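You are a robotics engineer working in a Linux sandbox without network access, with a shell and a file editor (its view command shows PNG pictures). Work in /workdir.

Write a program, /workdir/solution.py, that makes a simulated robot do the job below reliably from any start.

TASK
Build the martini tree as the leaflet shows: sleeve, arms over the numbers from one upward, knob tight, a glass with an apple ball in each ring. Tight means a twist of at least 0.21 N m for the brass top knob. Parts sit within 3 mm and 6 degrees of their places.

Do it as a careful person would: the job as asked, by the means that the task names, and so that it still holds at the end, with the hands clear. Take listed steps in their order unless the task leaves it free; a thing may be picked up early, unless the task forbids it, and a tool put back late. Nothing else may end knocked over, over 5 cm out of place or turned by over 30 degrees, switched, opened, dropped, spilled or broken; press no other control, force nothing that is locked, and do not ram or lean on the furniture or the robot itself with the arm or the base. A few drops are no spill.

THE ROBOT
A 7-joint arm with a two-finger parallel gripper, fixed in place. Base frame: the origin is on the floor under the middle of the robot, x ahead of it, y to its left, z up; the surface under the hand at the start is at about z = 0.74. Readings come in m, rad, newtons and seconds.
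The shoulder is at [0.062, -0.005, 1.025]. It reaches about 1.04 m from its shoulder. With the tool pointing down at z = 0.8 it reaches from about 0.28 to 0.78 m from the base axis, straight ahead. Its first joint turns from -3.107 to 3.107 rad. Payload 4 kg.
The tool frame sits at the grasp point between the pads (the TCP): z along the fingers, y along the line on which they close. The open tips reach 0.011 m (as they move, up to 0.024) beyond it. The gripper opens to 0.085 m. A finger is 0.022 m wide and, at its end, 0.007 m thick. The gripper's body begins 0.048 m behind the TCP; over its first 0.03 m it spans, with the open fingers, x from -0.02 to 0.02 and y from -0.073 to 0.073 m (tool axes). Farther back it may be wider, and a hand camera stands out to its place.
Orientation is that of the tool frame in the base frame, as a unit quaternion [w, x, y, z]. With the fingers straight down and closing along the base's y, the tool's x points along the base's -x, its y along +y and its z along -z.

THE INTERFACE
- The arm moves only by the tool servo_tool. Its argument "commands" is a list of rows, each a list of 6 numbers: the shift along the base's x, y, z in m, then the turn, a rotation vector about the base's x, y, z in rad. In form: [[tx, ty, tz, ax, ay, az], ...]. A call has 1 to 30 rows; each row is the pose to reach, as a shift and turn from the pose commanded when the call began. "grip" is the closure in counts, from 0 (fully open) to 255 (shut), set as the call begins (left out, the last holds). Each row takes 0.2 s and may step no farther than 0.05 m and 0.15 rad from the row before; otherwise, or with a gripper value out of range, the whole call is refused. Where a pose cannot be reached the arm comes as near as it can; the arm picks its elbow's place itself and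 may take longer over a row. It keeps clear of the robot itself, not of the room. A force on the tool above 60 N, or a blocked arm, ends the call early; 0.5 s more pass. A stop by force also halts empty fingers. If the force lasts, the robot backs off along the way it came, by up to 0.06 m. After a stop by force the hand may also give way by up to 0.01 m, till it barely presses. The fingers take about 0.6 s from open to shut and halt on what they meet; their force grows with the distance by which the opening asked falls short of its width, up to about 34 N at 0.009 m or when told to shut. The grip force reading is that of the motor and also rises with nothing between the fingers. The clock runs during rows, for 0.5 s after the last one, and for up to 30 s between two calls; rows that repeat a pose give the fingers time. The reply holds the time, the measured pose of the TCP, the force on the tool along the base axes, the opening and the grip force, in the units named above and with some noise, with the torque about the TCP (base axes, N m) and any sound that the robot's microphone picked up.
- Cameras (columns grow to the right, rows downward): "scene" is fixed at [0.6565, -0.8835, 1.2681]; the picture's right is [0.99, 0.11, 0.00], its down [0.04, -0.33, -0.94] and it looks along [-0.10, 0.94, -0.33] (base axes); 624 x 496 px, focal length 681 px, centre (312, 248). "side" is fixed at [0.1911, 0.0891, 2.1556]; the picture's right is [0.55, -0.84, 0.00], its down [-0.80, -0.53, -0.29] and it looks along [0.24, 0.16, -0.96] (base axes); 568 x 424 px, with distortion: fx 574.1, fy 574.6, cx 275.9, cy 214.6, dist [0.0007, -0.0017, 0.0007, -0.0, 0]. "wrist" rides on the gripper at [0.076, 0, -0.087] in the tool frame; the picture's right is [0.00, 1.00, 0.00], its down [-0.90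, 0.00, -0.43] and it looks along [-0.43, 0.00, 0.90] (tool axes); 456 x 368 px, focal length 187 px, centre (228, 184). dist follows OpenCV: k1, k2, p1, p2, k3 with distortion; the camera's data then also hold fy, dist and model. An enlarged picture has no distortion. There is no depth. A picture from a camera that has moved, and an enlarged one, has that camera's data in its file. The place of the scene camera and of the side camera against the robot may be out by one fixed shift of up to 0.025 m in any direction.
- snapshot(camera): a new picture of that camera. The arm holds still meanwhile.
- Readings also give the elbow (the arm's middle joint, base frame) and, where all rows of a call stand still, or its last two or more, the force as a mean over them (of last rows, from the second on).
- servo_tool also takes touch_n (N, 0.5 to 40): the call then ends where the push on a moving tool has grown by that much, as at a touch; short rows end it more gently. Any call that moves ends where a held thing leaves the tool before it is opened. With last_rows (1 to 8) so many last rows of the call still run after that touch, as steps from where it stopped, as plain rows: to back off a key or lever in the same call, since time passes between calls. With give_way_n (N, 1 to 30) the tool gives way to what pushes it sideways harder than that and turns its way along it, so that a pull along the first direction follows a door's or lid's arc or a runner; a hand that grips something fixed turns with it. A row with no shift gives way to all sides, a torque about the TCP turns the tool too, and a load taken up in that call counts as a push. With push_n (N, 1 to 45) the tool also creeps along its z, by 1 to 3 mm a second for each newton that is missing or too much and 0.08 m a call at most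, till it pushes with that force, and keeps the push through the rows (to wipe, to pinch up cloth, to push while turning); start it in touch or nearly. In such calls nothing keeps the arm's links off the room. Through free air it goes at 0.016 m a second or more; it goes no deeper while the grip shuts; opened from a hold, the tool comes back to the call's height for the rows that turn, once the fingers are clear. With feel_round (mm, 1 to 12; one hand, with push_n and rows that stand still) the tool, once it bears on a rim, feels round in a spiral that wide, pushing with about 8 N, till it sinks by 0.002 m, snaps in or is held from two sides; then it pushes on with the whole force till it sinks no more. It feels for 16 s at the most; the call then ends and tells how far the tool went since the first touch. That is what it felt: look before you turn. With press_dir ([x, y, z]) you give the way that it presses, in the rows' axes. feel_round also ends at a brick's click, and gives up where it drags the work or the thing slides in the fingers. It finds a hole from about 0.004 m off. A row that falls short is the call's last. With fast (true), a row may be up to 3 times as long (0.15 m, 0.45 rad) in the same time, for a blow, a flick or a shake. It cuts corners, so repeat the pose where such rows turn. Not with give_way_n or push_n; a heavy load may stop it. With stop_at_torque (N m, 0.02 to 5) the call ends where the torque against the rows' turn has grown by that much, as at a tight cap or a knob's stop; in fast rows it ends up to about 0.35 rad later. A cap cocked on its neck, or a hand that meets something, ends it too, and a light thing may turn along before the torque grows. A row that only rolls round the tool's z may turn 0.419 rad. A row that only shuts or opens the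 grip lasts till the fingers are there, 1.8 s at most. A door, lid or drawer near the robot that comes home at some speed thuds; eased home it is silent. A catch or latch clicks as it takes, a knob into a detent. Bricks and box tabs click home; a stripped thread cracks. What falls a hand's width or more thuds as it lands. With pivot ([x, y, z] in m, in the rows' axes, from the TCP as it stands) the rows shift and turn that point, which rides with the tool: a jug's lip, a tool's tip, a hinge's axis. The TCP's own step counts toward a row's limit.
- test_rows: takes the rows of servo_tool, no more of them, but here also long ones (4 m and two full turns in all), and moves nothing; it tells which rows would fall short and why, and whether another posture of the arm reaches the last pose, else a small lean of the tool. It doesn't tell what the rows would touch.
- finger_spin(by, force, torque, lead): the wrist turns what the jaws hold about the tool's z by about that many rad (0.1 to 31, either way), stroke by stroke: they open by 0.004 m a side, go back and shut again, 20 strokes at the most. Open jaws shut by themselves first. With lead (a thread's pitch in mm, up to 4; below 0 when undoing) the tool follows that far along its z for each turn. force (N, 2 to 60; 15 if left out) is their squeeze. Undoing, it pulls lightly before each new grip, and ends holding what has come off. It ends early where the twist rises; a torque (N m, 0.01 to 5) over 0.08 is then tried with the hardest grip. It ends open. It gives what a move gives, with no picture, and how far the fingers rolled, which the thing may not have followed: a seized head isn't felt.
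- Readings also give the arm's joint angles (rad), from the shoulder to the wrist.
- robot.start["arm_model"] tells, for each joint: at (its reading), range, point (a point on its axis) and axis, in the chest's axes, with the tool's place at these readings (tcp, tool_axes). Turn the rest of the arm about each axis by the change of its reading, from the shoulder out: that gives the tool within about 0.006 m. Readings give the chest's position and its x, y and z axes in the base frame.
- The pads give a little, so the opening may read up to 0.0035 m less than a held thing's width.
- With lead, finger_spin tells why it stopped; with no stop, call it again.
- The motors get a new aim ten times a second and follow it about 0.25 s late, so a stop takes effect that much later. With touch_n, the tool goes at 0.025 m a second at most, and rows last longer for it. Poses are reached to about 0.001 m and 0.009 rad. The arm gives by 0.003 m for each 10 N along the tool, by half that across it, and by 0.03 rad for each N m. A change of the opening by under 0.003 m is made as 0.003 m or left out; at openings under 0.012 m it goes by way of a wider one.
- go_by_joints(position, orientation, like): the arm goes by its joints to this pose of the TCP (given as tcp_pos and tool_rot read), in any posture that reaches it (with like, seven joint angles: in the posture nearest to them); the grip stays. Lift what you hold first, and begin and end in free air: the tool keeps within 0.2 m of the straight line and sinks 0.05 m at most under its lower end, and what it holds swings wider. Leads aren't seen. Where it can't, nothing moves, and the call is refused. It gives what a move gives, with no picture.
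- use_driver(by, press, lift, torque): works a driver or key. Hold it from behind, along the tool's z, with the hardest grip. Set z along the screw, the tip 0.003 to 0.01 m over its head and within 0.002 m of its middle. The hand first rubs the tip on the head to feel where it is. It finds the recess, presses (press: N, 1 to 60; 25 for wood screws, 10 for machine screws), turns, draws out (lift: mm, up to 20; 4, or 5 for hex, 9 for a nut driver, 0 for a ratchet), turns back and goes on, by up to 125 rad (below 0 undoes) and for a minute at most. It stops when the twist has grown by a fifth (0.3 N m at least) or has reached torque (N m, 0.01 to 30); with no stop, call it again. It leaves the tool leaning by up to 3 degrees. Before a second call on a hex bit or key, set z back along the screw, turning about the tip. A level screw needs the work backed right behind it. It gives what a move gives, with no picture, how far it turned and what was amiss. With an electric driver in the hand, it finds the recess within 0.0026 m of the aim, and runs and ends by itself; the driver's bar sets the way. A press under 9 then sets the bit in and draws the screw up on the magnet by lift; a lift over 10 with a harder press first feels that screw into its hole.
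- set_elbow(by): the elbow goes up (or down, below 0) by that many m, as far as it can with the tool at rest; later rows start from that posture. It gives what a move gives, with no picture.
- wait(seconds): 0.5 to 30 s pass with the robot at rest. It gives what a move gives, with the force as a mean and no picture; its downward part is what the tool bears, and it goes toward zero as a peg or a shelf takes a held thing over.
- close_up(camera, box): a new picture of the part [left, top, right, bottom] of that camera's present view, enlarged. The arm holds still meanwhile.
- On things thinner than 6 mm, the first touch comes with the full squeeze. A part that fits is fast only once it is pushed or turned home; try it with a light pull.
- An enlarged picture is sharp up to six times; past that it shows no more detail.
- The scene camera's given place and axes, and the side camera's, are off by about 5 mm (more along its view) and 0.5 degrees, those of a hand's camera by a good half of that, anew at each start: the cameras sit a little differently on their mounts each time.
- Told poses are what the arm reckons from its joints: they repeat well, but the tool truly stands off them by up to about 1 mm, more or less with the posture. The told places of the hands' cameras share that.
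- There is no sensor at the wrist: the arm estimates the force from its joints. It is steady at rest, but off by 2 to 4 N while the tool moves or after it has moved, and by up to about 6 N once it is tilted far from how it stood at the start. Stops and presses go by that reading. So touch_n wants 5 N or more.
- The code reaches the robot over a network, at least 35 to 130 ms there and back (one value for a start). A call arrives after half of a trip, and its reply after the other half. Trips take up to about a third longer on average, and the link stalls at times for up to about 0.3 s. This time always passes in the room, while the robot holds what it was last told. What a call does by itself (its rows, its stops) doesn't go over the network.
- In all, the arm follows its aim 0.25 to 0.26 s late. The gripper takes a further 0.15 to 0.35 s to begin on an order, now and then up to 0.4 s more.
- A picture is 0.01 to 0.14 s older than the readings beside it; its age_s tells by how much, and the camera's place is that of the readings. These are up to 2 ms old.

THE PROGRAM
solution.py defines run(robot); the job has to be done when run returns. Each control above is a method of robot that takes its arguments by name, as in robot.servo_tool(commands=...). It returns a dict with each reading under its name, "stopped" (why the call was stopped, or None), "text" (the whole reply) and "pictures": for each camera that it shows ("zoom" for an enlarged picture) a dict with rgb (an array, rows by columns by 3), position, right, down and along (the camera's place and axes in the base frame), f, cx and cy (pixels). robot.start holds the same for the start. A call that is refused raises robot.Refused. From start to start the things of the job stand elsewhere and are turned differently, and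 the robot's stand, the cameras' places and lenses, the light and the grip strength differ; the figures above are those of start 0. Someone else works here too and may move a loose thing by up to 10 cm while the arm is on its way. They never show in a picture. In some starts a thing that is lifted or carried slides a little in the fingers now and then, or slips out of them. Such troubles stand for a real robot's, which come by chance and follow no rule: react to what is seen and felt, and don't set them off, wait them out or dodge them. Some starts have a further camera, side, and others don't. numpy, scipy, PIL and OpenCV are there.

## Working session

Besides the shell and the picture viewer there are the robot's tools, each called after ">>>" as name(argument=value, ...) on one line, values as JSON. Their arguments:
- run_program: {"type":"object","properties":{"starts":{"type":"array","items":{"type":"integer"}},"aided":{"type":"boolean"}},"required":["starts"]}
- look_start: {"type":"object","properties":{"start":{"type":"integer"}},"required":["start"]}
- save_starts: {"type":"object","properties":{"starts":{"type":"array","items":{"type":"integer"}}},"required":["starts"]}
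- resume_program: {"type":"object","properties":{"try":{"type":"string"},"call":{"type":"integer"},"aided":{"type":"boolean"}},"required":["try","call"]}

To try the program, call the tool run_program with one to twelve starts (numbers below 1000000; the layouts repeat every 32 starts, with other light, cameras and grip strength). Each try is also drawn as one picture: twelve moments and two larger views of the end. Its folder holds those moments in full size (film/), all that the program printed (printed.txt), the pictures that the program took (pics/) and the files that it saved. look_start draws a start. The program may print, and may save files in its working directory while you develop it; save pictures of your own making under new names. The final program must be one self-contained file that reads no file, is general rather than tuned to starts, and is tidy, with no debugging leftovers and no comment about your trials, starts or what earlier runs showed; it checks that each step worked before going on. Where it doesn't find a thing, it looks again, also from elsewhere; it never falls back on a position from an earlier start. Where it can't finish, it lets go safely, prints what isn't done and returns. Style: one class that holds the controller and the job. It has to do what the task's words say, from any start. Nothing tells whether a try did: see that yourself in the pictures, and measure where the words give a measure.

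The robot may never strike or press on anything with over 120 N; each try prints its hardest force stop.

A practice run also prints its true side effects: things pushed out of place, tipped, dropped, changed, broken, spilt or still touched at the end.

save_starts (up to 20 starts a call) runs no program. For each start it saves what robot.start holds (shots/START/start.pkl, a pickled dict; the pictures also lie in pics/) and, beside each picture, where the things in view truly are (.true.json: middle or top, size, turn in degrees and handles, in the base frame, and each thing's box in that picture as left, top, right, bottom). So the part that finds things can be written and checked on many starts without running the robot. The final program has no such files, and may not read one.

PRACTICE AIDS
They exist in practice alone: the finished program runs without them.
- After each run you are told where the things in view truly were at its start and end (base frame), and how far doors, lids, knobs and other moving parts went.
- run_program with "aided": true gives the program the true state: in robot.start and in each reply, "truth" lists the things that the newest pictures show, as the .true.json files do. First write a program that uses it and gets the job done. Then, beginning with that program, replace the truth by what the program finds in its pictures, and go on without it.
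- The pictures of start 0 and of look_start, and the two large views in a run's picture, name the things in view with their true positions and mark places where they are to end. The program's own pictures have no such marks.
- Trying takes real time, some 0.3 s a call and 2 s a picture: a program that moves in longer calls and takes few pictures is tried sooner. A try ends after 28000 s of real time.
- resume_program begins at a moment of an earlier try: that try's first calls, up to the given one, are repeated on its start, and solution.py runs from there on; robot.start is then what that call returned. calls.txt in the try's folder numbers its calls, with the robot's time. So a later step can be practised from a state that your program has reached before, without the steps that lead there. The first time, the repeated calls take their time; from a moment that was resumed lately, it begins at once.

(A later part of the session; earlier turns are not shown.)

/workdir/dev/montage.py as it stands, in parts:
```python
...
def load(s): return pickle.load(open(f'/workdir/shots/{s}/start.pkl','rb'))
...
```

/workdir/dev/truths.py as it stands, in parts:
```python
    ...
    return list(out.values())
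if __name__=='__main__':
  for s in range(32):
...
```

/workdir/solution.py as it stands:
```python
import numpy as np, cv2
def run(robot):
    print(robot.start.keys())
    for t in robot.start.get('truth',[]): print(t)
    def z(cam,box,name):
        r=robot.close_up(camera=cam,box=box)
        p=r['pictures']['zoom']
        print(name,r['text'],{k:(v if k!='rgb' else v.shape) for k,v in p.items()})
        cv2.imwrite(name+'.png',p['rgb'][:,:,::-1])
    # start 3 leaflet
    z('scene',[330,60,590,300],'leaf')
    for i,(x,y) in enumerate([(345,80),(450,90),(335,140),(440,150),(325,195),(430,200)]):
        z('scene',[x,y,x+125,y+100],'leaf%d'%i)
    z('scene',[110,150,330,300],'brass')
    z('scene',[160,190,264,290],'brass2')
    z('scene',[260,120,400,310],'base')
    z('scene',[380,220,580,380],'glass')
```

View /workdir/dev/t.png

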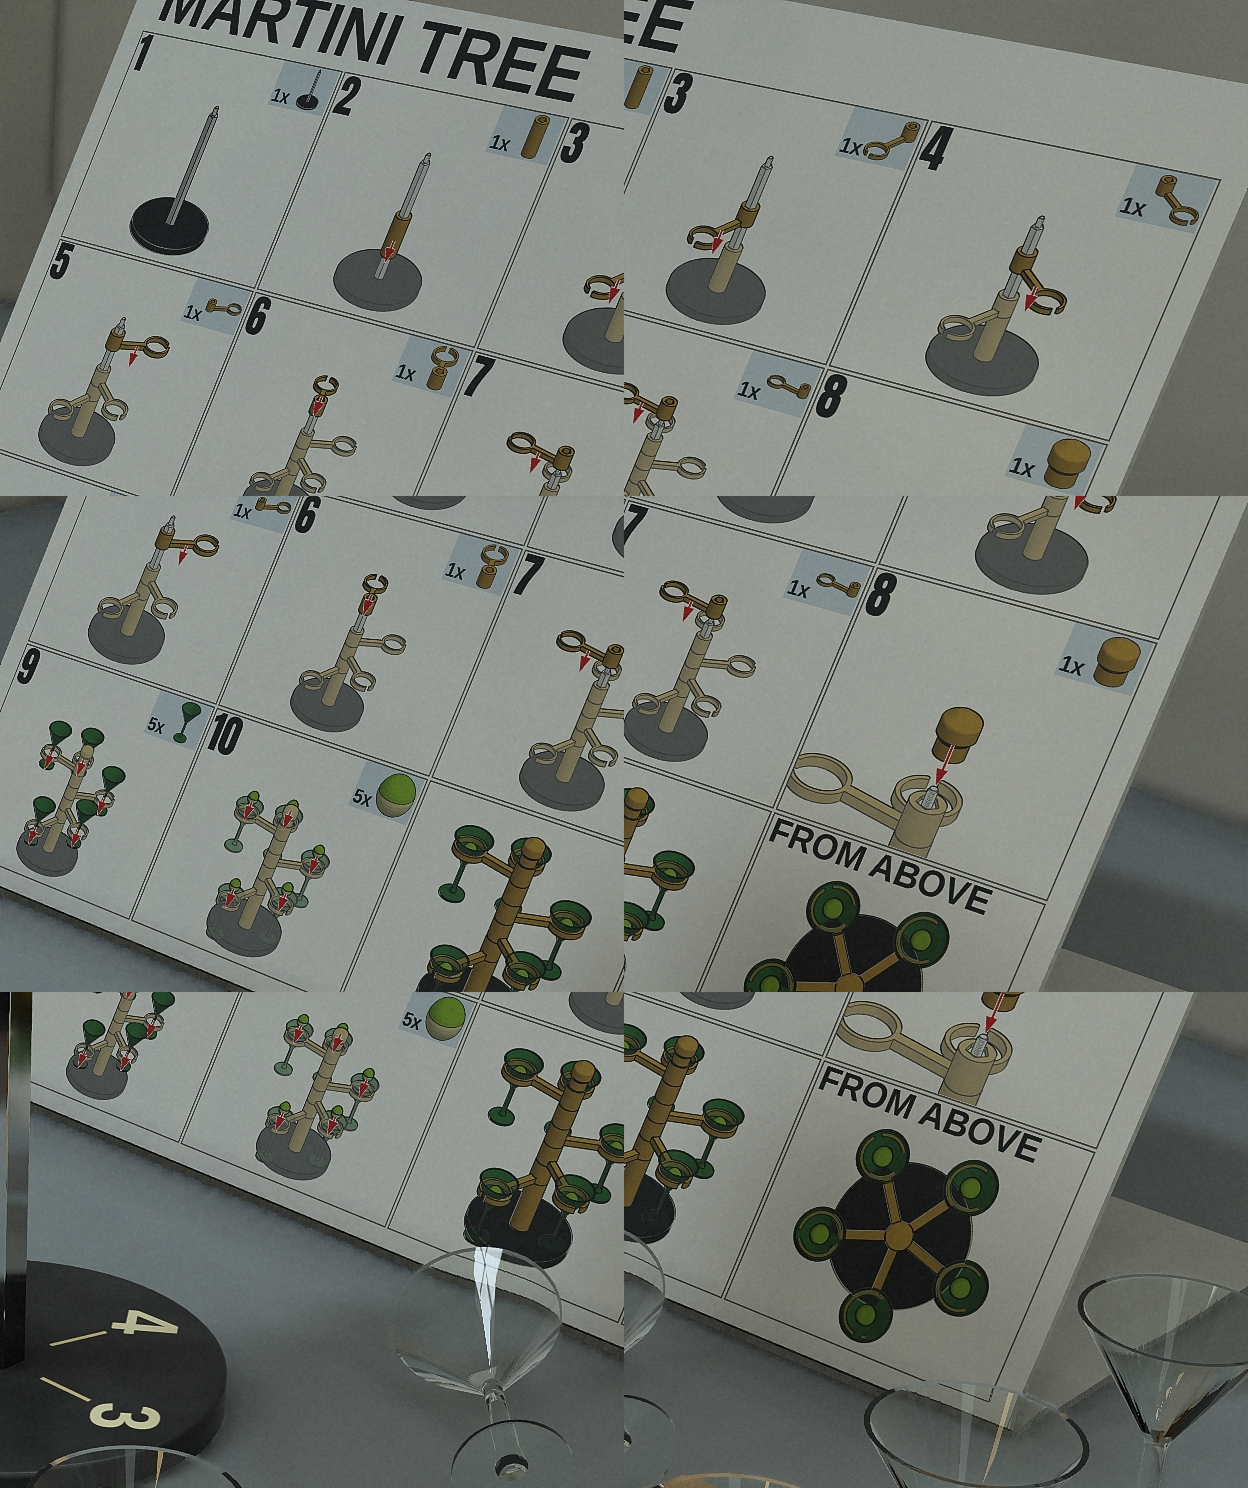

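View /workdir/dev/t2.png

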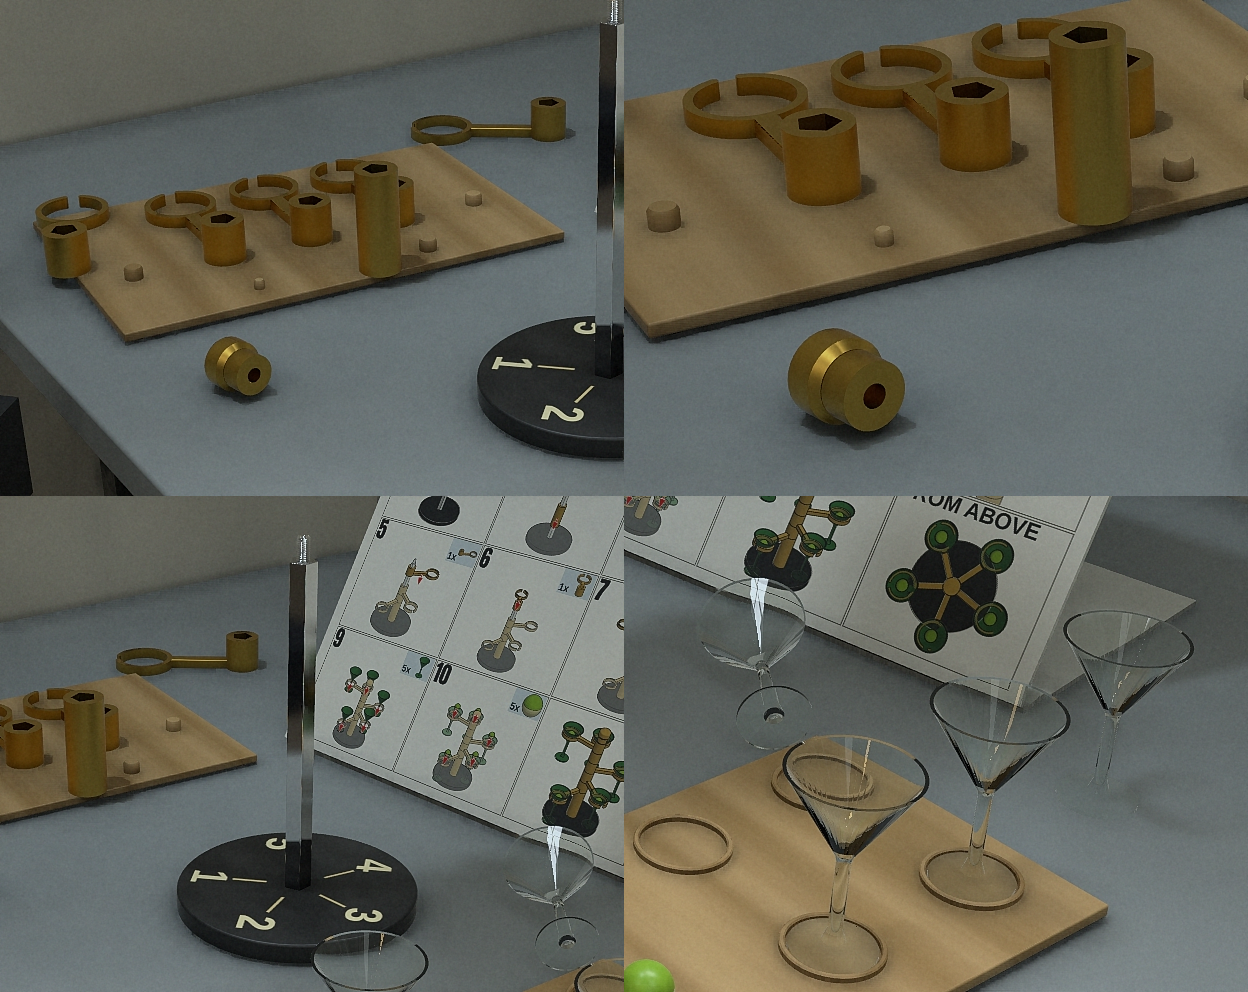

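```bash
cd /workdir; cat > dev/explib.py <<'EOF'
import numpy as np, cv2, pickle, time, os, sys
from scipy.spatial.transform import Rotation as Rot
def q2R(q): return Rot.from_quat([q[1],q[2],q[3],q[0]]).as_matrix()
def R2q(R):
    q=Rot.from_matrix(R).as_quat(); return [float(q[3]),float(q[0]),float(q[1]),float(q[2])]
def Rz(a): return Rot.from_rotvec([0,0,a]).as_matrix()
def Ry(a): return Rot.from_rotvec([0,a,0]).as_matrix()
def Rx(a): return Rot.from_rotvec([a,0,0]).as_matrix()
DOWN=np.diag([-1.,1,-1])
def tool(yaw,tilt=0): return Rz(np.radians(yaw))@Ry(-np.radians(tilt))@DOWN
class X:
    def __init__(s,robot):
        s.r=robot; s.last=robot.start; s.p=np.array(s.last['tcp_pos']); s.R=q2R(s.last['tool_rot']); s.log=[]
    def move(s,p,R=None,step=0.03,astep=0.12,hold=1,**k):
        p=np.array(p,float); R=s.R if R is None else R
        while True:
            d=p-s.p; rv=Rot.from_matrix(R@s.R.T).as_rotvec()
            n=max(1,int(np.ceil(max(np.linalg.norm(d)/step,np.linalg.norm(rv)/astep))))
            m=min(n,30-hold)
            rows=[list(map(float,np.r_[d,rv]*(i+1)/n)) for i in range(m)]
            rows+= [rows[-1]]*hold
            s.last=s.r.servo_tool(commands=rows,**k)
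            if s.last['stopped']:
                s.p=np.array(s.last['tcp_pos']); s.R=q2R(s.last['tool_rot']); print('STOP',s.last['text']); return s.last
            s.p=s.p+d*m/n; s.R=Rot.from_rotvec(rv*m/n).as_matrix()@s.R
            if m==n: return s.last
    def err(s):
        return np.round((np.array(s.last['tcp_pos'])-s.p)*1000,2), np.round(np.degrees(Rot.from_matrix(q2R(s.last['tool_rot'])@s.R.T).as_rotvec()),2)
    def grip(s,g):
        s.last=s.r.servo_tool(commands=[[0]*6],grip=g); return s.last
    def snap(s,cam,name,box=None):
        r=s.r.snapshot(camera=cam) if box is None else s.r.close_up(camera=cam,box=[int(round(b)) for b in box])
        p=r['pictures'][cam if box is None else 'zoom']
        cv2.imwrite(name+'.png',p['rgb'][:,:,::-1])
        pickle.dump((p,s.last),open(name+'.pkl','wb'))
        return p
    def campose(s):
        return s.p+s.R@[0.075,0,-0.0866], s.R@np.array([[0,1,0],[-0.9024,0,-0.4309],[-0.4309,0,0.9024]]).T
    def zoom(s,cam,name,P,size):
        if cam=='wrist':
            c,M=s.campose(); f,cx,cy,W,H=186.9,228,184,456,368
        else:
            p=s.r.start['pictures'][cam]; c=p['position']; M=np.array([p['right'],p['down'],p['along']]).T; f,cx,cy=p['f'],p['cx'],p['cy']; H,W=p['rgb'].shape[:2]
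        v=M.T@(np.array(P)-c); u=np.array([cx+f*v[0]/v[2],cy+f*v[1]/v[2]])
        h=np.clip(f*size/v[2],H/6,H); w=h*W/H
        l=np.clip(u[0]-w/2,0,W-w); t=np.clip(u[1]-h/2,0,H-h)
        return s.snap(cam,name,[l,t,l+w,t+h])
EOF
cat > dev/e1.py <<'EOF'
def run(robot):
    x=X(robot)
    print(os.getcwd(), os.path.exists('/workdir/dev'), os.cpu_count())
    t=time.time()
    r=x.move([0.55,-0.12,0.95],tool(9)); print(r['text'],r.keys(),r['pictures'].keys() if 'pictures' in r else None,x.err(),time.time()-t)
    t=time.time()
    x.zoom('scene','g0',x.p+[0,0,0.11],0.32); print(time.time()-t)
    x.zoom('scene','g0b',x.p+[0,0,0.03],0.12)
    r=x.move(x.p,tool(99)); print(r['text'],x.err())
    x.zoom('scene','g1',x.p+[0,0,0.11],0.32)
    x.zoom('scene','g1b',x.p+[0,0,0.03],0.15)
    x.snap('wrist','w0')
    for g in [60,120,180,230,255]:
        r=x.grip(g); print(g,r['gripper_width'],r['grip_force'],r['clock'])
        x.zoom('scene','gg%d'%g,x.p+[0,0,0.03],0.15)
        x.snap('wrist','w%d'%g)
    r=x.move(x.p,tool(-81+180-90)); r=x.move(x.p,tool(-81)); print(r['text'],x.err())
    x.zoom('scene','g2',x.p+[0,0,0.11],0.32)
    print(robot.test_rows(commands=[[0.3,0,-0.1,0,0,0]]))
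    print(robot.test_rows(commands=[[0.1,0,-0.1,0,0,0]]))
    r=robot.wait(seconds=1); print(r['text'])
    r=robot.go_by_joints(position=[0.5,0.0,1.05],orientation=R2q(tool(0))); print(r['text'])
    r=robot.set_elbow(by=-0.05); print(r['text'])
EOF
cat dev/explib.py dev/e1.py > solution.py
```

```text
(no output)
```

>>> run_program(starts=[3])

```text
start 3: the program ran to its end; ended at 30 s after 30 calls; force stops 0; side effects: none; picture: runs/004_start3/film.png
truly, at the start (base frame, m): martini tree base middle [0.492, 0.282, 0.858], turned -90.0 degrees; long brass sleeve middle [0.323, 0.409, 0.783], turned 16.0 degrees; brass tree arm middle [0.107, 0.416, 0.762], turned 112.0 degrees; tasting glass middle [0.809, 0.213, 0.782], turned -19.0 degrees; apple ball middle [0.498, 0.023, 0.759], turned -46.0 degrees; brass tree arm middle [0.188, 0.443, 0.762], turned 131.0 degrees; tasting glass middle [0.652, 0.27, 0.763], turned 3.0 degrees; apple ball middle [0.607, 0.01, 0.759], turned 179.0 degrees; brass tree arm middle [0.235, 0.484, 0.762], turned 131.0 degrees; tasting glass middle [0.557, 0.067, 0.79], turned -46.0 degrees; apple ball middle [0.57, -0.016, 0.759], turned 180.0 degrees; brass tree arm middle [0.282, 0.524, 0.762], turned 131.0 degrees; tasting glass middle [0.742, 0.122, 0.79], turned -46.0 degrees; apple ball middle [0.591, -0.086, 0.759], turned 50.0 degrees; brass tree arm middle [0.337, 0.687, 0.754], turned -171.0 degrees; tasting glass middle [0.681, 0.062, 0.79], turned -46.0 degrees
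truly, at the end (base frame, m): martini tree base middle [0.492, 0.282, 0.858], turned -90.0 degrees; long brass sleeve middle [0.323, 0.409, 0.783], turned 16.0 degrees; brass tree arm middle [0.107, 0.416, 0.762], turned 112.0 degrees; tasting glass middle [0.809, 0.213, 0.782], turned -19.0 degrees; apple ball middle [0.498, 0.023, 0.759], turned -46.0 degrees; brass tree arm middle [0.188, 0.443, 0.762], turned 131.0 degrees; tasting glass middle [0.652, 0.27, 0.763], turned 3.0 degrees; apple ball middle [0.607, 0.01, 0.759], turned 179.0 degrees; brass tree arm middle [0.235, 0.484, 0.762], turned 131.0 degrees; tasting glass middle [0.557, 0.067, 0.79], turned -46.0 degrees; apple ball middle [0.57, -0.016, 0.759], turned 180.0 degrees; brass tree arm middle [0.282, 0.524, 0.762], turned 131.0 degrees; tasting glass middle [0.742, 0.122, 0.79], turned -46.0 degrees; apple ball middle [0.591, -0.086, 0.759], turned 50.0 degrees; brass tree arm middle [0.337, 0.687, 0.754], turned -171.0 degrees; tasting glass middle [0.681, 0.062, 0.79], turned -46.0 degrees
 axes: [[1.0, 0.0, 0.0], [0.0, 1.0, 0.0], [0.0, 0.0, 1.0]] (array([-0.6,  0.4, -0.6]), array([  0.09,  -0.08, -62.53]))
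60 0.0652 0.0 6.8
120 0.0452 0.0 8.0
180 0.0252 0.1 9.7
230 0.0085 0.1 11.2
255 0.0 18.2 12.3
clock: 19.5
tcp_pos: [0.5492, -0.1193, 0.9498]
tool_rot: [0.001, 0.949, 0.314, -0.002]
ft_force: [0.1, -0.6, 0.4]
torque: [0.19, 0.03, 0.02]
gripper_width: 0.0
grip_force: 18.9
joint angles: [-0.843, 0.873, -1.246, 1.417, 0.824, 1.431, 0.241]
elbow: [0.265, -0.2441, 1.3002]
joints allow a turn about the tool's z of: [4.712, -3.142]
chest position: [-0.0001, 0.0002, 1.0249]
chest axes: [[1.0, 0.0, 0.0], [0.0, 1.0, 0.0], [0.0, 0.0, 1.0]] (array([-0.8,  0.7, -0.2]), array([-2.600e-01,  6.000e-02, -6.238e+01]))
{'stopped': None, 'text': 'would fall short: row 1 (row 1: joint 4 at its end (1 is at the shoulder); short by 0.086 m and 0.0 rad; no clear posture reaches the last pose from here; it does with the tool turned by [-0.07, -0.524, 0.0] rad about the base axes)', 'would fall short': 'row 1 (row 1: joint 4 at its end (1 is at the shoulder); short by 0.086 m and 0.0 rad; no clear posture reaches the last pose from here; it does with the tool turned by [-0.07, -0.524, 0.0] rad about the base axes)', 'pictures': {}}
{'stopped': None, 'text': 'every row is in reach', 'every row is in reach': '', 'pictures': {}}
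clock: 21.2
tcp_pos: [0.5491, -0.1193, 0.9497]
tool_rot: [0.0, 0.949, 0.315, -0.002]
ft_force: [0.2, -0.6, 0.5]
mean force: [0.11, -0.58, 0.53]
torque: [0.19, 0.04, 0.02]
gripper_width: 0.0
grip_force: 18.8
joint angles: [-0.843, 0.873, -1.246, 1.417, 0.824, 1.431, 0.241]
elbow: [0.265, -0.2441, 1.3002]
chest position: [-0.0001, 0.0002, 1.0249]
chest axes: [[1.0, 0.0, 0.0], [0.0, 1.0, 0.0], [0.0, 0.0, 1.0]]
clock: 28.4
tcp_pos: [0.5002, -0.0002, 1.0496]
tool_rot: [0.002, 0.001, 1.0, 0.002]
ft_force: [0.5, -0.1, 0.5]
torque: [-0.03, 0.03, -0.1]
gripper_width: 0.0
grip_force: 18.6
joint angles: [-0.752, 0.717, -1.456, 1.435, 0.71, 1.595, 2.496]
elbow: [0.2511, -0.194, 1.346]
chest position: [-0.0001, 0.0002, 1.0249]
chest axes: [[1.0, 0.0, 0.0], [0.0, 1.0, 0.0], [0.0, 0.0, 1.0]]
clock: 29.7
tcp_pos: [0.5002, 0.0, 1.0498]
tool_rot: [0.001, 0.001, 1.0, 0.002]
ft_force: [0.8, -1.0, 0.2]
torque: [0.19, 0.16, 0.01]
gripper_width: 0.0
grip_force: 18.9
joint angles: [-0.737, 0.892, -1.709, 1.433, 0.904, 1.761, 2.327]
elbow: [0.2911, -0.227, 1.294]
chest position: [-0.0001, 0.0002, 1.0249]
chest axes: [[1.0, 0.0, 0.0], [0.0, 1.0, 0.0], [0.0, 0.0, 1.0]]
```

```bash
cd /workdir/runs/004_start3; head -48 printed.txt | cut -c1-400; cat calls.txt | head -8 | cut -c1-200; python3 -c "
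import cv2,numpy as np
a=[cv2.imread(f'{n}.png') for n in ['g0','g1','g2','g0b','g1b','gg180']]
cv2.imwrite('/workdir/dev/t.png',np.vstack([np.hstack(a[0:3]),np.hstack(a[3:6])]))
a=[cv2.imread(f'w{n}.png') for n in [0,60,120,180,230,255]]
cv2.imwrite('/workdir/dev/t2.png',np.vstack([np.hstack(a[0:3]),np.hstack(a[3:6])]))
"
```

```text
/workdir/runs/004_start3 True 2
clock: 3.6
tcp_pos: [0.5502, -0.1211, 0.9501]
tool_rot: [0.0, -0.077, 0.997, 0.001]
ft_force: [0.9, 0.1, 0.6]
torque: [0.07, 0.27, -0.06]
gripper_width: 0.0851
grip_force: 0.1
joint angles: [-0.759, 0.735, -0.955, 1.417, 0.602, 1.297, 3.061]
elbow: [0.2561, -0.197, 1.3412]
joints allow a turn about the tool's z of: [6.283, -0.349]
chest position: [-0.0001, 0.0002, 1.0249]
chest axes: [[1.0, -0.0001, 0.0], [0.0001, 1.0, 0.0], [0.0, 0.0, 1.0]] dict_keys(['stopped', 'text', 'clock', 'tcp_pos', 'tool_rot', 'ft_force', 'torque', 'gripper_width', 'grip_force', 'joint angles', 'elbow', "joints allow a turn about the tool's z of", 'chest position', 'chest axes', 'pictures']) dict_keys([]) (array([ 0.2, -1.1,  0.1]), array([ 0.11,  0.01, -0.17])) 1.2893104553222656
0.6085982322692871
clock: 5.4
tcp_pos: [0.5494, -0.1196, 0.9494]
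tool_rot: [0.001, -0.313, 0.95, 0.0]
ft_force: [0.4, -0.5, 0.5]
torque: [0.08, 0.17, -0.08]
gripper_width: 0.0851
grip_force: 0.0
joint angles: [-0.785, 1.386, -2.035, 1.424, 1.438, 2.049, 3.063]
elbow: [0.342, -0.3019, 1.1079]
out of reach, approached as far as the arm can: row 5 (row 5: joint 6, 7 at its end (1 is at the shoulder); short by 0.001 m and 0.087 rad)
joints allow a turn about the tool's z of: [6.283, 0.0]
chest position: [-0.0001, 0.0002, 1.0249]
chest axes: [[1.0, 0.0, 0.0], [0.0, 1.0, 0.0], [0.0, 0.0, 1.0]] (array([-0.6,  0.4, -0.6]), array([  0.09,  -0.08, -62.53]))
60 0.0652 0.0 6.8
120 0.0452 0.0 8.0
180 0.0252 0.1 9.7
230 0.0085 0.1 11.2
255 0.0 18.2 12.3
clock: 19.5
tcp_pos: [0.5492, -0.1193, 0.9498]
tool_rot: [0.001, 0.949, 0.314, -0.002]
ft_force: [0.1, -0.6, 0.4]
torque: [0.19, 0.03, 0.02]
gripper_width: 0.0
grip_force: 18.9
joint angles: [-0.843, 0.873, -1.246, 1.417, 0.824, 1.431, 0.241]
elbow: [0.265, -0.2441, 1.3002]
joints allow a turn about the tool's z of: [4.712, -3.142]
chest position: [-0.0001, 0.0002, 1.0249]
chest axes: [[1.0, 0.0, 0.0], [0.0, 1.0, 0.0], [0.0, 0.0, 1.0]] (array([-0.8,  0.7, -0.2]), array([-2.600e-01,  6.000e-02, -6.238e+01]))
{'stopped': None, 'text': 'would fall short: row 1 (row 1: joint 4 at its end (1 is at the shoulder); short by 0.086 m and 0.0 rad; no clear posture reaches the last pose from here; it does with the tool turned by [-0.07, -0.524, 0.0] rad about the base axes)', 'would fall short': 'row 1 (row 1: joint 4 at its end (1 is at the shoulder); short by 0.086 m and 0.0 rad; no clear posture reaches the l
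{'stopped': None, 'text': 'every row is in reach', 'every row is in reach': '', 'pictures': {}}
clock: 21.2
tcp_pos: [0.5491, -0.1193, 0.9497]
1 3.6 s servo_tool
2 3.6 s close_up
3 3.7 s close_up
4 5.4 s servo_tool
5 5.5 s close_up
6 5.5 s close_up
7 5.6 s snapshot
8 6.8 s servo_tool
```

View /workdir/dev/t.png

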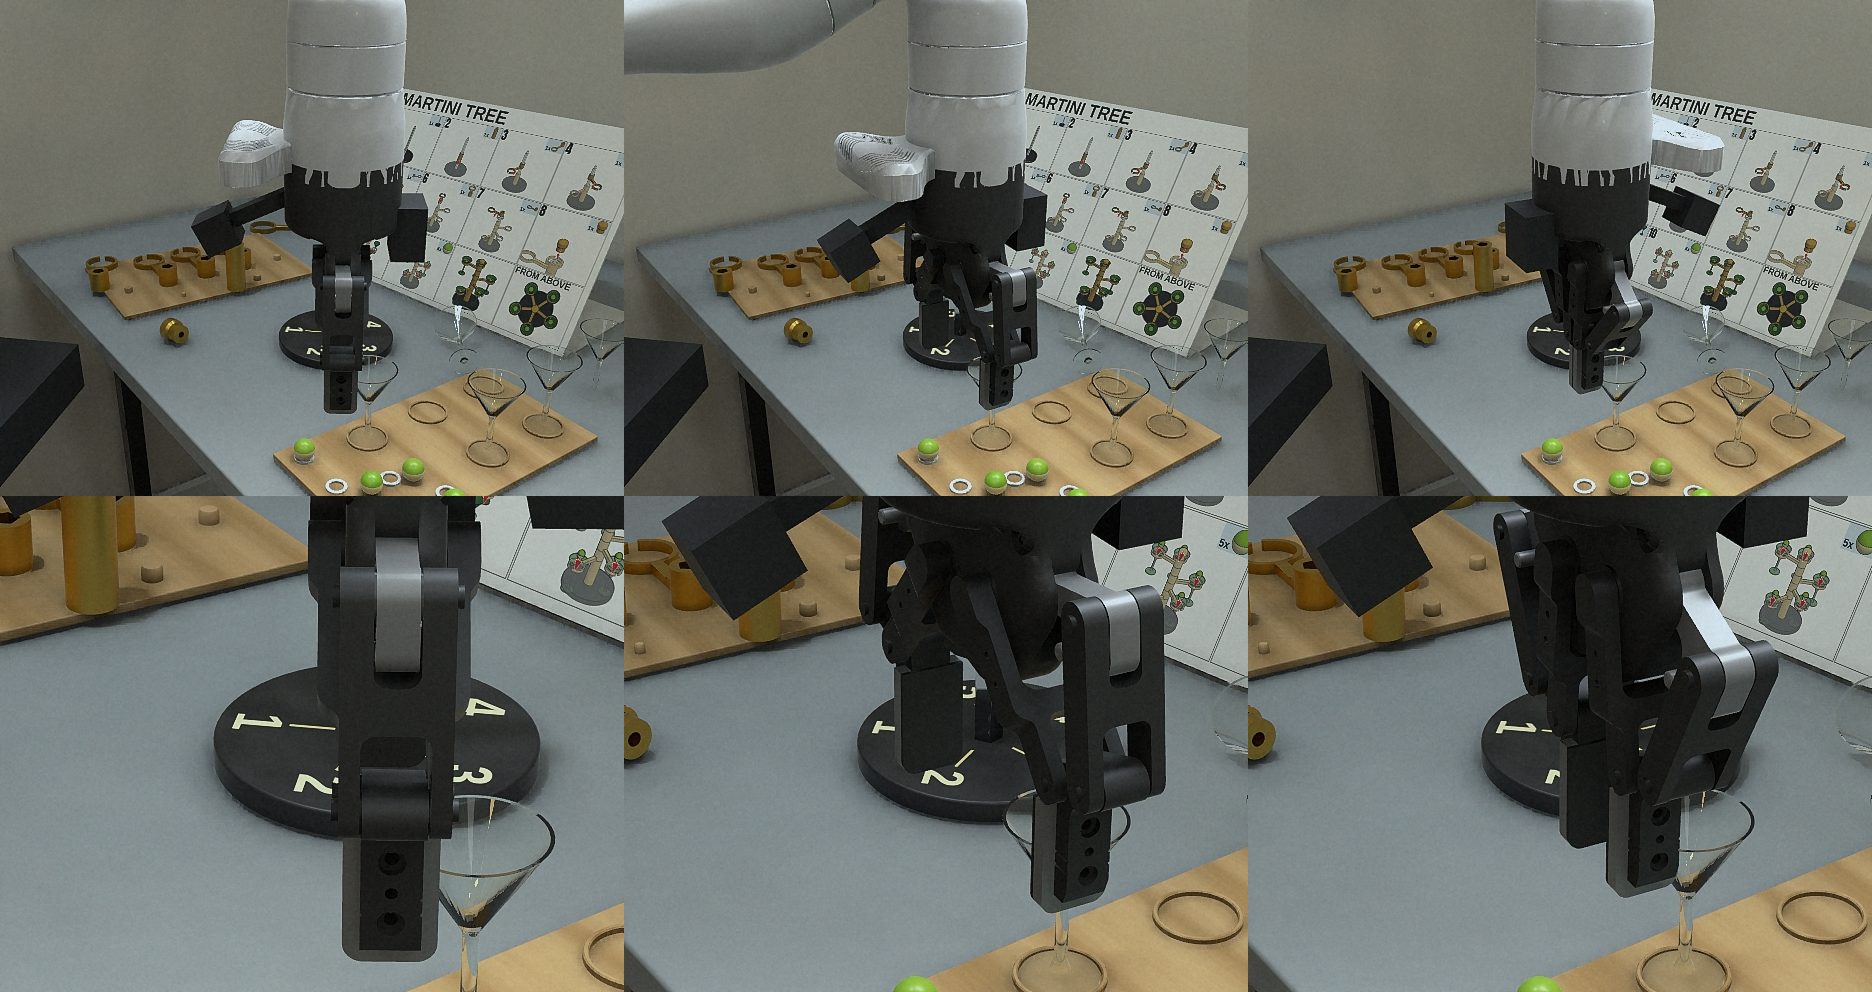

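View /workdir/dev/t2.png

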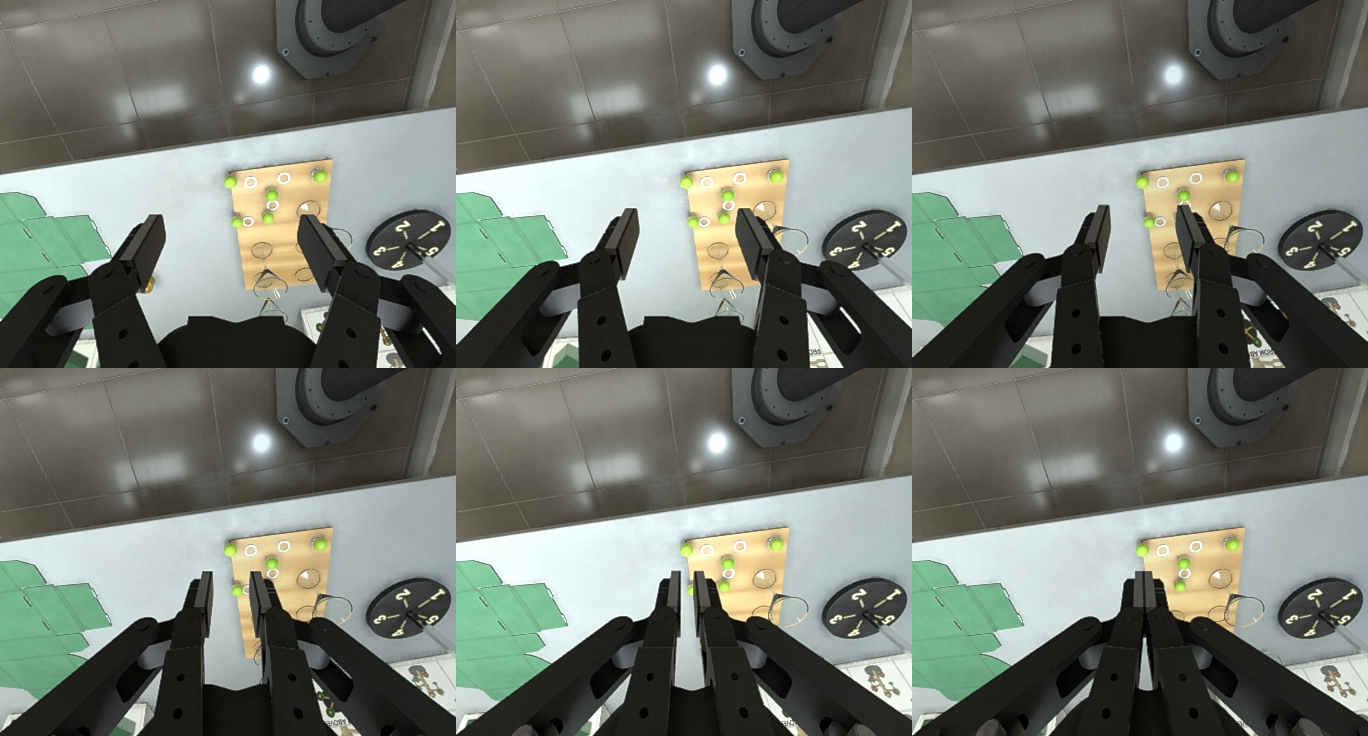

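```bash
cd /workdir
python3 - <<'EOF'
import pickle,numpy as np
from scipy.spatial.transform import Rotation as Rot
np.set_printoptions(precision=4,suppress=True)
for s in [0,5,16]:
    d=pickle.load(open(f'shots/{s}/start.pkl','rb')); m=d['arm_model']
    P=np.array(m['point']+[m['tcp']]); A=np.array(m['axis']); T=np.array(m['tool_axes']).T
    for i in range(7):
        R=Rot.from_rotvec(-A[i]/np.linalg.norm(A[i])*m['at'][i]).as_matrix()
        P[i+1:]=(P[i+1:]-P[i])@R.T+P[i]; A[i+1:]=A[i+1:]@R.T; T=R@T
    print(P,A if s==0 else '',T if s==0 else '')
# gripper outline from g0
p,last=pickle.load(open('runs/004_start3/g0.pkl','rb'))
import sys; sys.path.insert(0,'dev'); from explib import *
R=q2R(last['tool_rot']); t=np.array(last['tcp_pos'])
def bp(u,v,y):
    d=p['along']+p['right']*(u-p['cx'])/p['f']+p['down']*(v-p['cy'])/p['f']
    o=R.T@(p['position']-t); d=R.T@d
    return o+d*(y-o[1])/d[1]
for n,u,v,y in [('tipL',324,414,-0.0425),('tipR',356,414,-0.0425),('box br',425,262,-0.015),('box bl',388,262,-0.015),('box tr',428,208,-0.015),('cam l',191,227,-0.015),('cam b',208,256,-0.015),('cam r',245,238,-0.015),('cam t',228,208,-.015),('vis l',219,155,-0.045),('vis b',230,187,-0.045),('baseL',285,200,0),('baseR',402,190,0),('wristL',288,60,0),('wristR',406,60,0),('wl2',285,130,0),('wr2',407,130,0)]:
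    print(n,bp(u,v,y))
EOF
```

```text
[[ 0.06    0.     -0.1284]
 [ 0.06   -0.0053 -0.    ]
 [ 0.06   -0.0118  0.2104]
 [ 0.06   -0.0053  0.4208]
 [ 0.06    0.001   0.6292]
 [ 0.06    0.0012  0.7352]
 [ 0.06    0.0014  0.9026]
 [ 0.06    0.0014  1.0447]] [[ 0.      0.      1.    ]
 [ 0.0001  1.      0.    ]
 [-0.0001 -0.     -1.    ]
 [ 0.0001  1.     -0.    ]
 [-0.     -0.     -1.    ]
 [ 0.0002  1.     -0.    ]
 [ 0.     -0.     -1.    ]] [[-1.     -0.0002 -0.    ]
 [ 0.0002 -1.      0.    ]
 [-0.      0.      1.    ]]
[[ 0.06    0.     -0.1284]
 [ 0.06   -0.0054  0.    ]
 [ 0.06   -0.0117  0.2104]
 [ 0.06   -0.0054  0.4208]
 [ 0.06    0.001   0.6292]
 [ 0.06    0.0012  0.7351]
 [ 0.06    0.0013  0.9026]
 [ 0.06    0.0014  1.0446]]  
[[ 0.06    0.     -0.1284]
 [ 0.06   -0.0054  0.    ]
 [ 0.06   -0.0118  0.2103]
 [ 0.06   -0.0054  0.4207]
 [ 0.0599  0.001   0.6292]
 [ 0.0599  0.0012  0.7351]
 [ 0.0599  0.0014  0.9026]
 [ 0.0599  0.0014  1.0446]]  
tipL [-0.008  -0.0425  0.0044]
tipR [-0.0291 -0.0425  0.0043]
box br [-0.0719 -0.015  -0.0926]
box bl [-0.0484 -0.015  -0.0925]
box tr [-0.0716 -0.015  -0.1284]
cam l [ 0.0753 -0.015  -0.1157]
cam b [ 0.0659 -0.015  -0.0963]
cam r [ 0.0419 -0.015  -0.1085]
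cam t [ 0.0515 -0.015  -0.1281]
vis l [ 0.0508 -0.045  -0.1688]
vis b [ 0.0456 -0.045  -0.1504]
baseL [ 0.0171  0.     -0.1286]
baseR [-0.0567  0.     -0.1352]
wristL [ 0.0136  0.     -0.2136]
wristR [-0.0554  0.     -0.2136]
wl2 [ 0.0162  0.     -0.1728]
wr2 [-0.058   0.     -0.1729]
```

```bash
cd /workdir
cat >> dev/explib.py <<'EOF'
LIM=np.array([[-3.054,3.054],[-2.199,2.199],[-3.054,3.054],[0.035,2.53],[-3.054,3.054],[-2.042,2.042],[-3.054,3.054]])
SH=np.array([0.06,0,1.025]); L1,L2,L3=0.4208,0.3144,0.3095
def wrap(a): return (a+np.pi)%(2*np.pi)-np.pi
def ik(p,R):
    w=np.array(p)-L3*R[:,2]-SH; d=np.linalg.norm(w)
    if d>L1+L2-0.003: return []
    u=w/d; up=np.array([0,0,1.])-u*u[2]; up/=np.linalg.norm(up); sd=np.cross(u,up)
    a=(d*d+L1*L1-L2*L2)/(2*d); h=np.sqrt(L1*L1-a*a); out=[]
    for psi in np.radians([0,-15,15,-30,30,-45,45,-60,60]):
        e=a*u+h*(np.cos(psi)*up+np.sin(psi)*sd)
        q1=np.arctan2(e[1],e[0]); q2=np.arccos(e[2]/L1); A=Rz(q1)@Ry(q2); f=A.T@(w-e)/L2
        q3=-np.arctan2(f[1],f[0]); q4=np.arccos(f[2]); B=A@Rz(-q3)@Ry(q4); W=B.T@R@Rz(np.pi)
        for sg in (1,-1):
            q6=sg*np.arccos(W[2,2]); q5=-np.arctan2(sg*W[1,2],sg*W[0,2]); q7=-np.arctan2(sg*W[2,1],-sg*W[2,0])
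            q=np.array([q1,q2,q3,q4,q5,q6,q7])
            if (q>LIM[:,0]+0.1).all() and (q<LIM[:,1]-0.1).all(): out.append((abs(psi)+0.3*abs(q5),q))
    return [q for c,q in sorted(out,key=lambda t:t[0])]
def goj(x,p,R):
    q=ik(p,R)
    if not q: print('no ik',p); return False
    try: x.last=x.r.go_by_joints(position=list(map(float,p)),orientation=R2q(R),like=list(map(float,q[0])))
    except x.r.Refused as e: print('refused',e); return False
    x.p=np.array(p,float); x.R=R
    print('goj',np.round(q[0],2),x.last['joint angles'],x.err(),x.last['clock'],x.last['stopped'])
    return True
def viewpose(P,az,el,dist,off=0):
    """camera at azimuth az / angle el from vertical as seen from P; P appears off degrees above the picture's centre; hand behind the camera"""
    d=-np.array([np.sin(np.radians(el))*np.cos(np.radians(az)),np.sin(np.radians(el))*np.sin(np.radians(az)),np.cos(np.radians(el))])
    R=tool(az+180,el-25.5+off)
    return np.array(P)-d*dist-R@[0.075,0,-0.0866],R
EOF
cat > dev/e2.py <<'EOF'
import sys; sys.path.insert(0,'/workdir/dev')
from explib import *
def run(robot):
    x=X(robot)
    def visit(name,P,views,size):
        for i,(az,el,dist,off) in enumerate(views):
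            p,R=viewpose(P,az,el,dist,off)
            x.move([x.p[0],x.p[1],max(x.p[2],1.06)])
            if not goj(x,[p[0],p[1],max(p[2],1.06)],R): continue
            x.move(p,R,hold=3)
            x.zoom('wrist',f'{name}{i}',P,size)
            if i==0: x.snap('wrist',f'{name}_full')
            r=robot.wait(seconds=0.5)
            print(name,i,x.err(),[t['name'] for t in r.get('truth',[])])
    visit('arm',[0.235,0.484,0.76],[(-45,0,0.2,25),(-45,35,0.22,10),(-135,40,0.22,10),(130,30,0.22,15)],0.13)
    visit('armT',[0.337,0.687,0.754],[(-100,45,0.22,5),(-100,10,0.22,20)],0.12)
    visit('sleeve',[0.323,0.409,0.80],[(-100,0,0.2,25),(-100,45,0.2,5),(170,35,0.2,10)],0.09)
    visit('knob',[0.28,0.27,0.755],[(-100,0,0.2,25),(-60,45,0.2,5),(30,40,0.2,10)],0.09)
    visit('base',[0.492,0.282,0.755],[(-120,30,0.3,10),(160,30,0.3,10)],0.17)
    visit('tip',[0.492,0.282,0.965],[(-120,0,0.16,25),(-120,40,0.16,5),(160,40,0.16,5),(-160,65,0.18,0)],0.05)
    visit('glass',[0.557,0.067,0.795],[(-150,0,0.24,25),(-150,55,0.22,0),(-60,40,0.22,5)],0.11)
    visit('lying',[0.652,0.27,0.763],[(-100,0,0.22,25),(-100,35,0.22,5),(-40,30,0.22,10)],0.11)
    visit('ball',[0.57,-0.016,0.759],[(-150,0,0.2,25),(-150,45,0.2,5)],0.11)
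EOF
cp dev/e2.py solution.py
```

```text
(no output)
```

>>> run_program(starts=[3], aided=true)

```text
start 3: the program ran to its end; ended at 289 s after 126 calls; force stops 0; side effects: none; picture: runs/005_start3/film.png
truly, at the start (base frame, m): martini tree base middle [0.492, 0.282, 0.858], turned -90.0 degrees; long brass sleeve middle [0.323, 0.409, 0.783], turned 16.0 degrees; brass tree arm middle [0.107, 0.416, 0.762], turned 112.0 degrees; tasting glass middle [0.809, 0.213, 0.782], turned -19.0 degrees; apple ball middle [0.498, 0.023, 0.759], turned -46.0 degrees; brass tree arm middle [0.188, 0.443, 0.762], turned 131.0 degrees; tasting glass middle [0.652, 0.27, 0.763], turned 3.0 degrees; apple ball middle [0.607, 0.01, 0.759], turned 179.0 degrees; brass tree arm middle [0.235, 0.484, 0.762], turned 131.0 degrees; tasting glass middle [0.557, 0.067, 0.79], turned -46.0 degrees; apple ball middle [0.57, -0.016, 0.759], turned 180.0 degrees; brass tree arm middle [0.282, 0.524, 0.762], turned 131.0 degrees; tasting glass middle [0.742, 0.122, 0.79], turned -46.0 degrees; apple ball middle [0.591, -0.086, 0.759], turned 50.0 degrees; brass tree arm middle [0.337, 0.687, 0.754], turned -171.0 degrees; tasting glass middle [0.681, 0.062, 0.79], turned -46.0 degrees
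truly, at the end (base frame, m): martini tree base middle [0.492, 0.282, 0.858], turned -90.0 degrees; long brass sleeve middle [0.323, 0.409, 0.783], turned 16.0 degrees; brass tree arm middle [0.107, 0.416, 0.762], turned 112.0 degrees; tasting glass middle [0.809, 0.213, 0.782], turned -19.0 degrees; apple ball middle [0.498, 0.023, 0.759], turned -46.0 degrees; brass tree arm middle [0.188, 0.443, 0.762], turned 131.0 degrees; tasting glass middle [0.652, 0.27, 0.763], turned 3.0 degrees; apple ball middle [0.607, 0.01, 0.759], turned 179.0 degrees; brass tree arm middle [0.235, 0.484, 0.762], turned 131.0 degrees; tasting glass middle [0.557, 0.067, 0.79], turned -46.0 degrees; apple ball middle [0.57, -0.016, 0.759], turned 180.0 degrees; brass tree arm middle [0.282, 0.524, 0.762], turned 131.0 degrees; tasting glass middle [0.742, 0.122, 0.79], turned -46.0 degrees; apple ball middle [0.591, -0.086, 0.759], turned 50.0 degrees; brass tree arm middle [0.337, 0.687, 0.754], turned -171.0 degrees; tasting glass middle [0.681, 0.062, 0.79], turned -46.0 degrees
ray([-0.17,  0.06,  0.17])) ['martini tree base', 'long brass sleeve', 'brass tree arm', 'tasting glass', 'apple ball', 'brass tree arm', 'tasting glass', 'apple ball', 'brass tree arm', 'tasting glass', 'apple ball', 'brass tree arm', 'tasting glass', 'apple ball', 'brass tree arm', 'tasting glass']
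goj [-0.1   0.66  0.    0.93 -0.28  1.75 -0.97] [-0.112, 0.66, -0.021, 0.93, -0.264, 1.745, -0.976] (array([-0.  , -0.09, -0.6 ]), array([-0.2 ,  0.04, -0.03])) 256.9 None
glass 2 (array([-0.3 ,  0.11, -0.03]), array([-0.27, -0.05, -0.14])) ['martini tree base', 'long brass sleeve', 'brass tree arm', 'tasting glass', 'apple ball', 'brass tree arm', 'tasting glass', 'apple ball', 'brass tree arm', 'tasting glass', 'apple ball', 'brass tree arm', 'tasting glass', 'apple ball', 'brass tree arm', 'tasting glass']
no ik [np.float64(0.6648918883766881), np.float64(0.34311353217125184), 1.06]
goj [ 0.28  0.73 -0.    0.77 -0.23  1.53 -2.02] [0.278, 0.733, 0.01, 0.768, -0.237, 1.531, -2.019] (array([ 0.04,  0.11, -0.3 ]), array([0.1 , 0.03, 0.03])) 266.9 None
lying 1 (array([ 0.04, -0.09, -0.05]), array([0.1 , 0.03, 0.03])) ['martini tree base', 'long brass sleeve', 'brass tree arm', 'tasting glass', 'apple ball', 'brass tree arm', 'tasting glass', 'apple ball', 'brass tree arm', 'tasting glass', 'apple ball', 'brass tree arm', 'tasting glass', 'apple ball', 'brass tree arm', 'tasting glass']
no ik [np.float64(0.6640315082877781), np.float64(0.259904365833219), 1.06]
goj [ 0.04  0.68  0.    0.84  0.    1.63 -2.66] [0.054, 0.674, 0.047, 0.845, -0.028, 1.632, -2.637] (array([-0.19, -0.12,  0.  ]), array([0.21, 0.15, 0.02])) 276.2 None
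ball 0 (array([0.01, 0.18, 0.15]), array([0.13, 0.01, 0.13])) ['martini tree base', 'long brass sleeve', 'brass tree arm', 'tasting glass', 'apple ball', 'brass tree arm', 'tasting glass', 'apple ball', 'brass tree arm', 'tasting glass', 'apple ball', 'brass tree arm', 'tasting glass', 'apple ball', 'brass tree arm', 'tasting glass']
goj [-0.26  0.19 -0.    1.69 -0.36  0.98 -2.19] [-0.288, 0.194, -0.026, 1.688, -0.356, 0.981, -2.197] (array([-0.43, -0.37,  0.1 ]), array([ 0.  ,  0.11, -0.09])) 284.9 None
ball 1 (array([-0.23, -0.47, -0.22]), array([ 0.  ,  0.11, -0.09])) ['martini tree base', 'long brass sleeve', 'brass tree arm', 'tasting glass', 'apple ball', 'brass tree arm', 'tasting glass', 'apple ball', 'brass tree arm', 'tasting glass', 'apple ball', 'brass tree arm', 'tasting glass', 'apple ball', 'brass tree arm', 'tasting glass']
```

```bash
cd /workdir; cat > dev/mont.py <<'EOF'
#!/usr/bin/env python3
import sys,cv2,numpy as np,os
def mont(ims,cols,out='/workdir/dev/t.png',scale=1.0,names=None):
    H=max(i.shape[0] for i in ims); W=max(i.shape[1] for i in ims); T=[]
    for k,i in enumerate(ims):
        c=np.zeros((H,W,3),np.uint8); c[:i.shape[0],:i.shape[1]]=i if i.ndim==3 else i[...,None]
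        if scale!=1: c=cv2.resize(c,None,fx=scale,fy=scale,interpolation=cv2.INTER_AREA if scale<1 else cv2.INTER_CUBIC)
        if names: cv2.putText(c,str(names[k]),(3,14),0,0.45,(0,0,255),1)
        T.append(c)
    while len(T)%cols: T.append(np.zeros_like(T[0]))
    cv2.imwrite(out,np.vstack([np.hstack(T[i:i+cols]) for i in range(0,len(T),cols)]))
if __name__=='__main__':
    cols=int(sys.argv[1]); sc=float(sys.argv[2]); fs=[f for f in sys.argv[3:] if os.path.exists(f)]
    mont([cv2.imread(f) for f in fs],cols,scale=sc,names=[os.path.basename(f) for f in fs])
EOF
cd runs/005_start3; grep -c goj printed.txt; grep -E "no ik|refused|STOP" printed.txt; python3 ../../dev/mont.py 4 1 arm?.png armT?.png sleeve?.png knob?.png tip?.png
```

```text
23
no ik [np.float64(0.3445295167189267), np.float64(0.7297020112785563), 1.06]
no ik [np.float64(0.6648918883766881), np.float64(0.34311353217125184), 1.06]
no ik [np.float64(0.6640315082877781), np.float64(0.259904365833219), 1.06]
```

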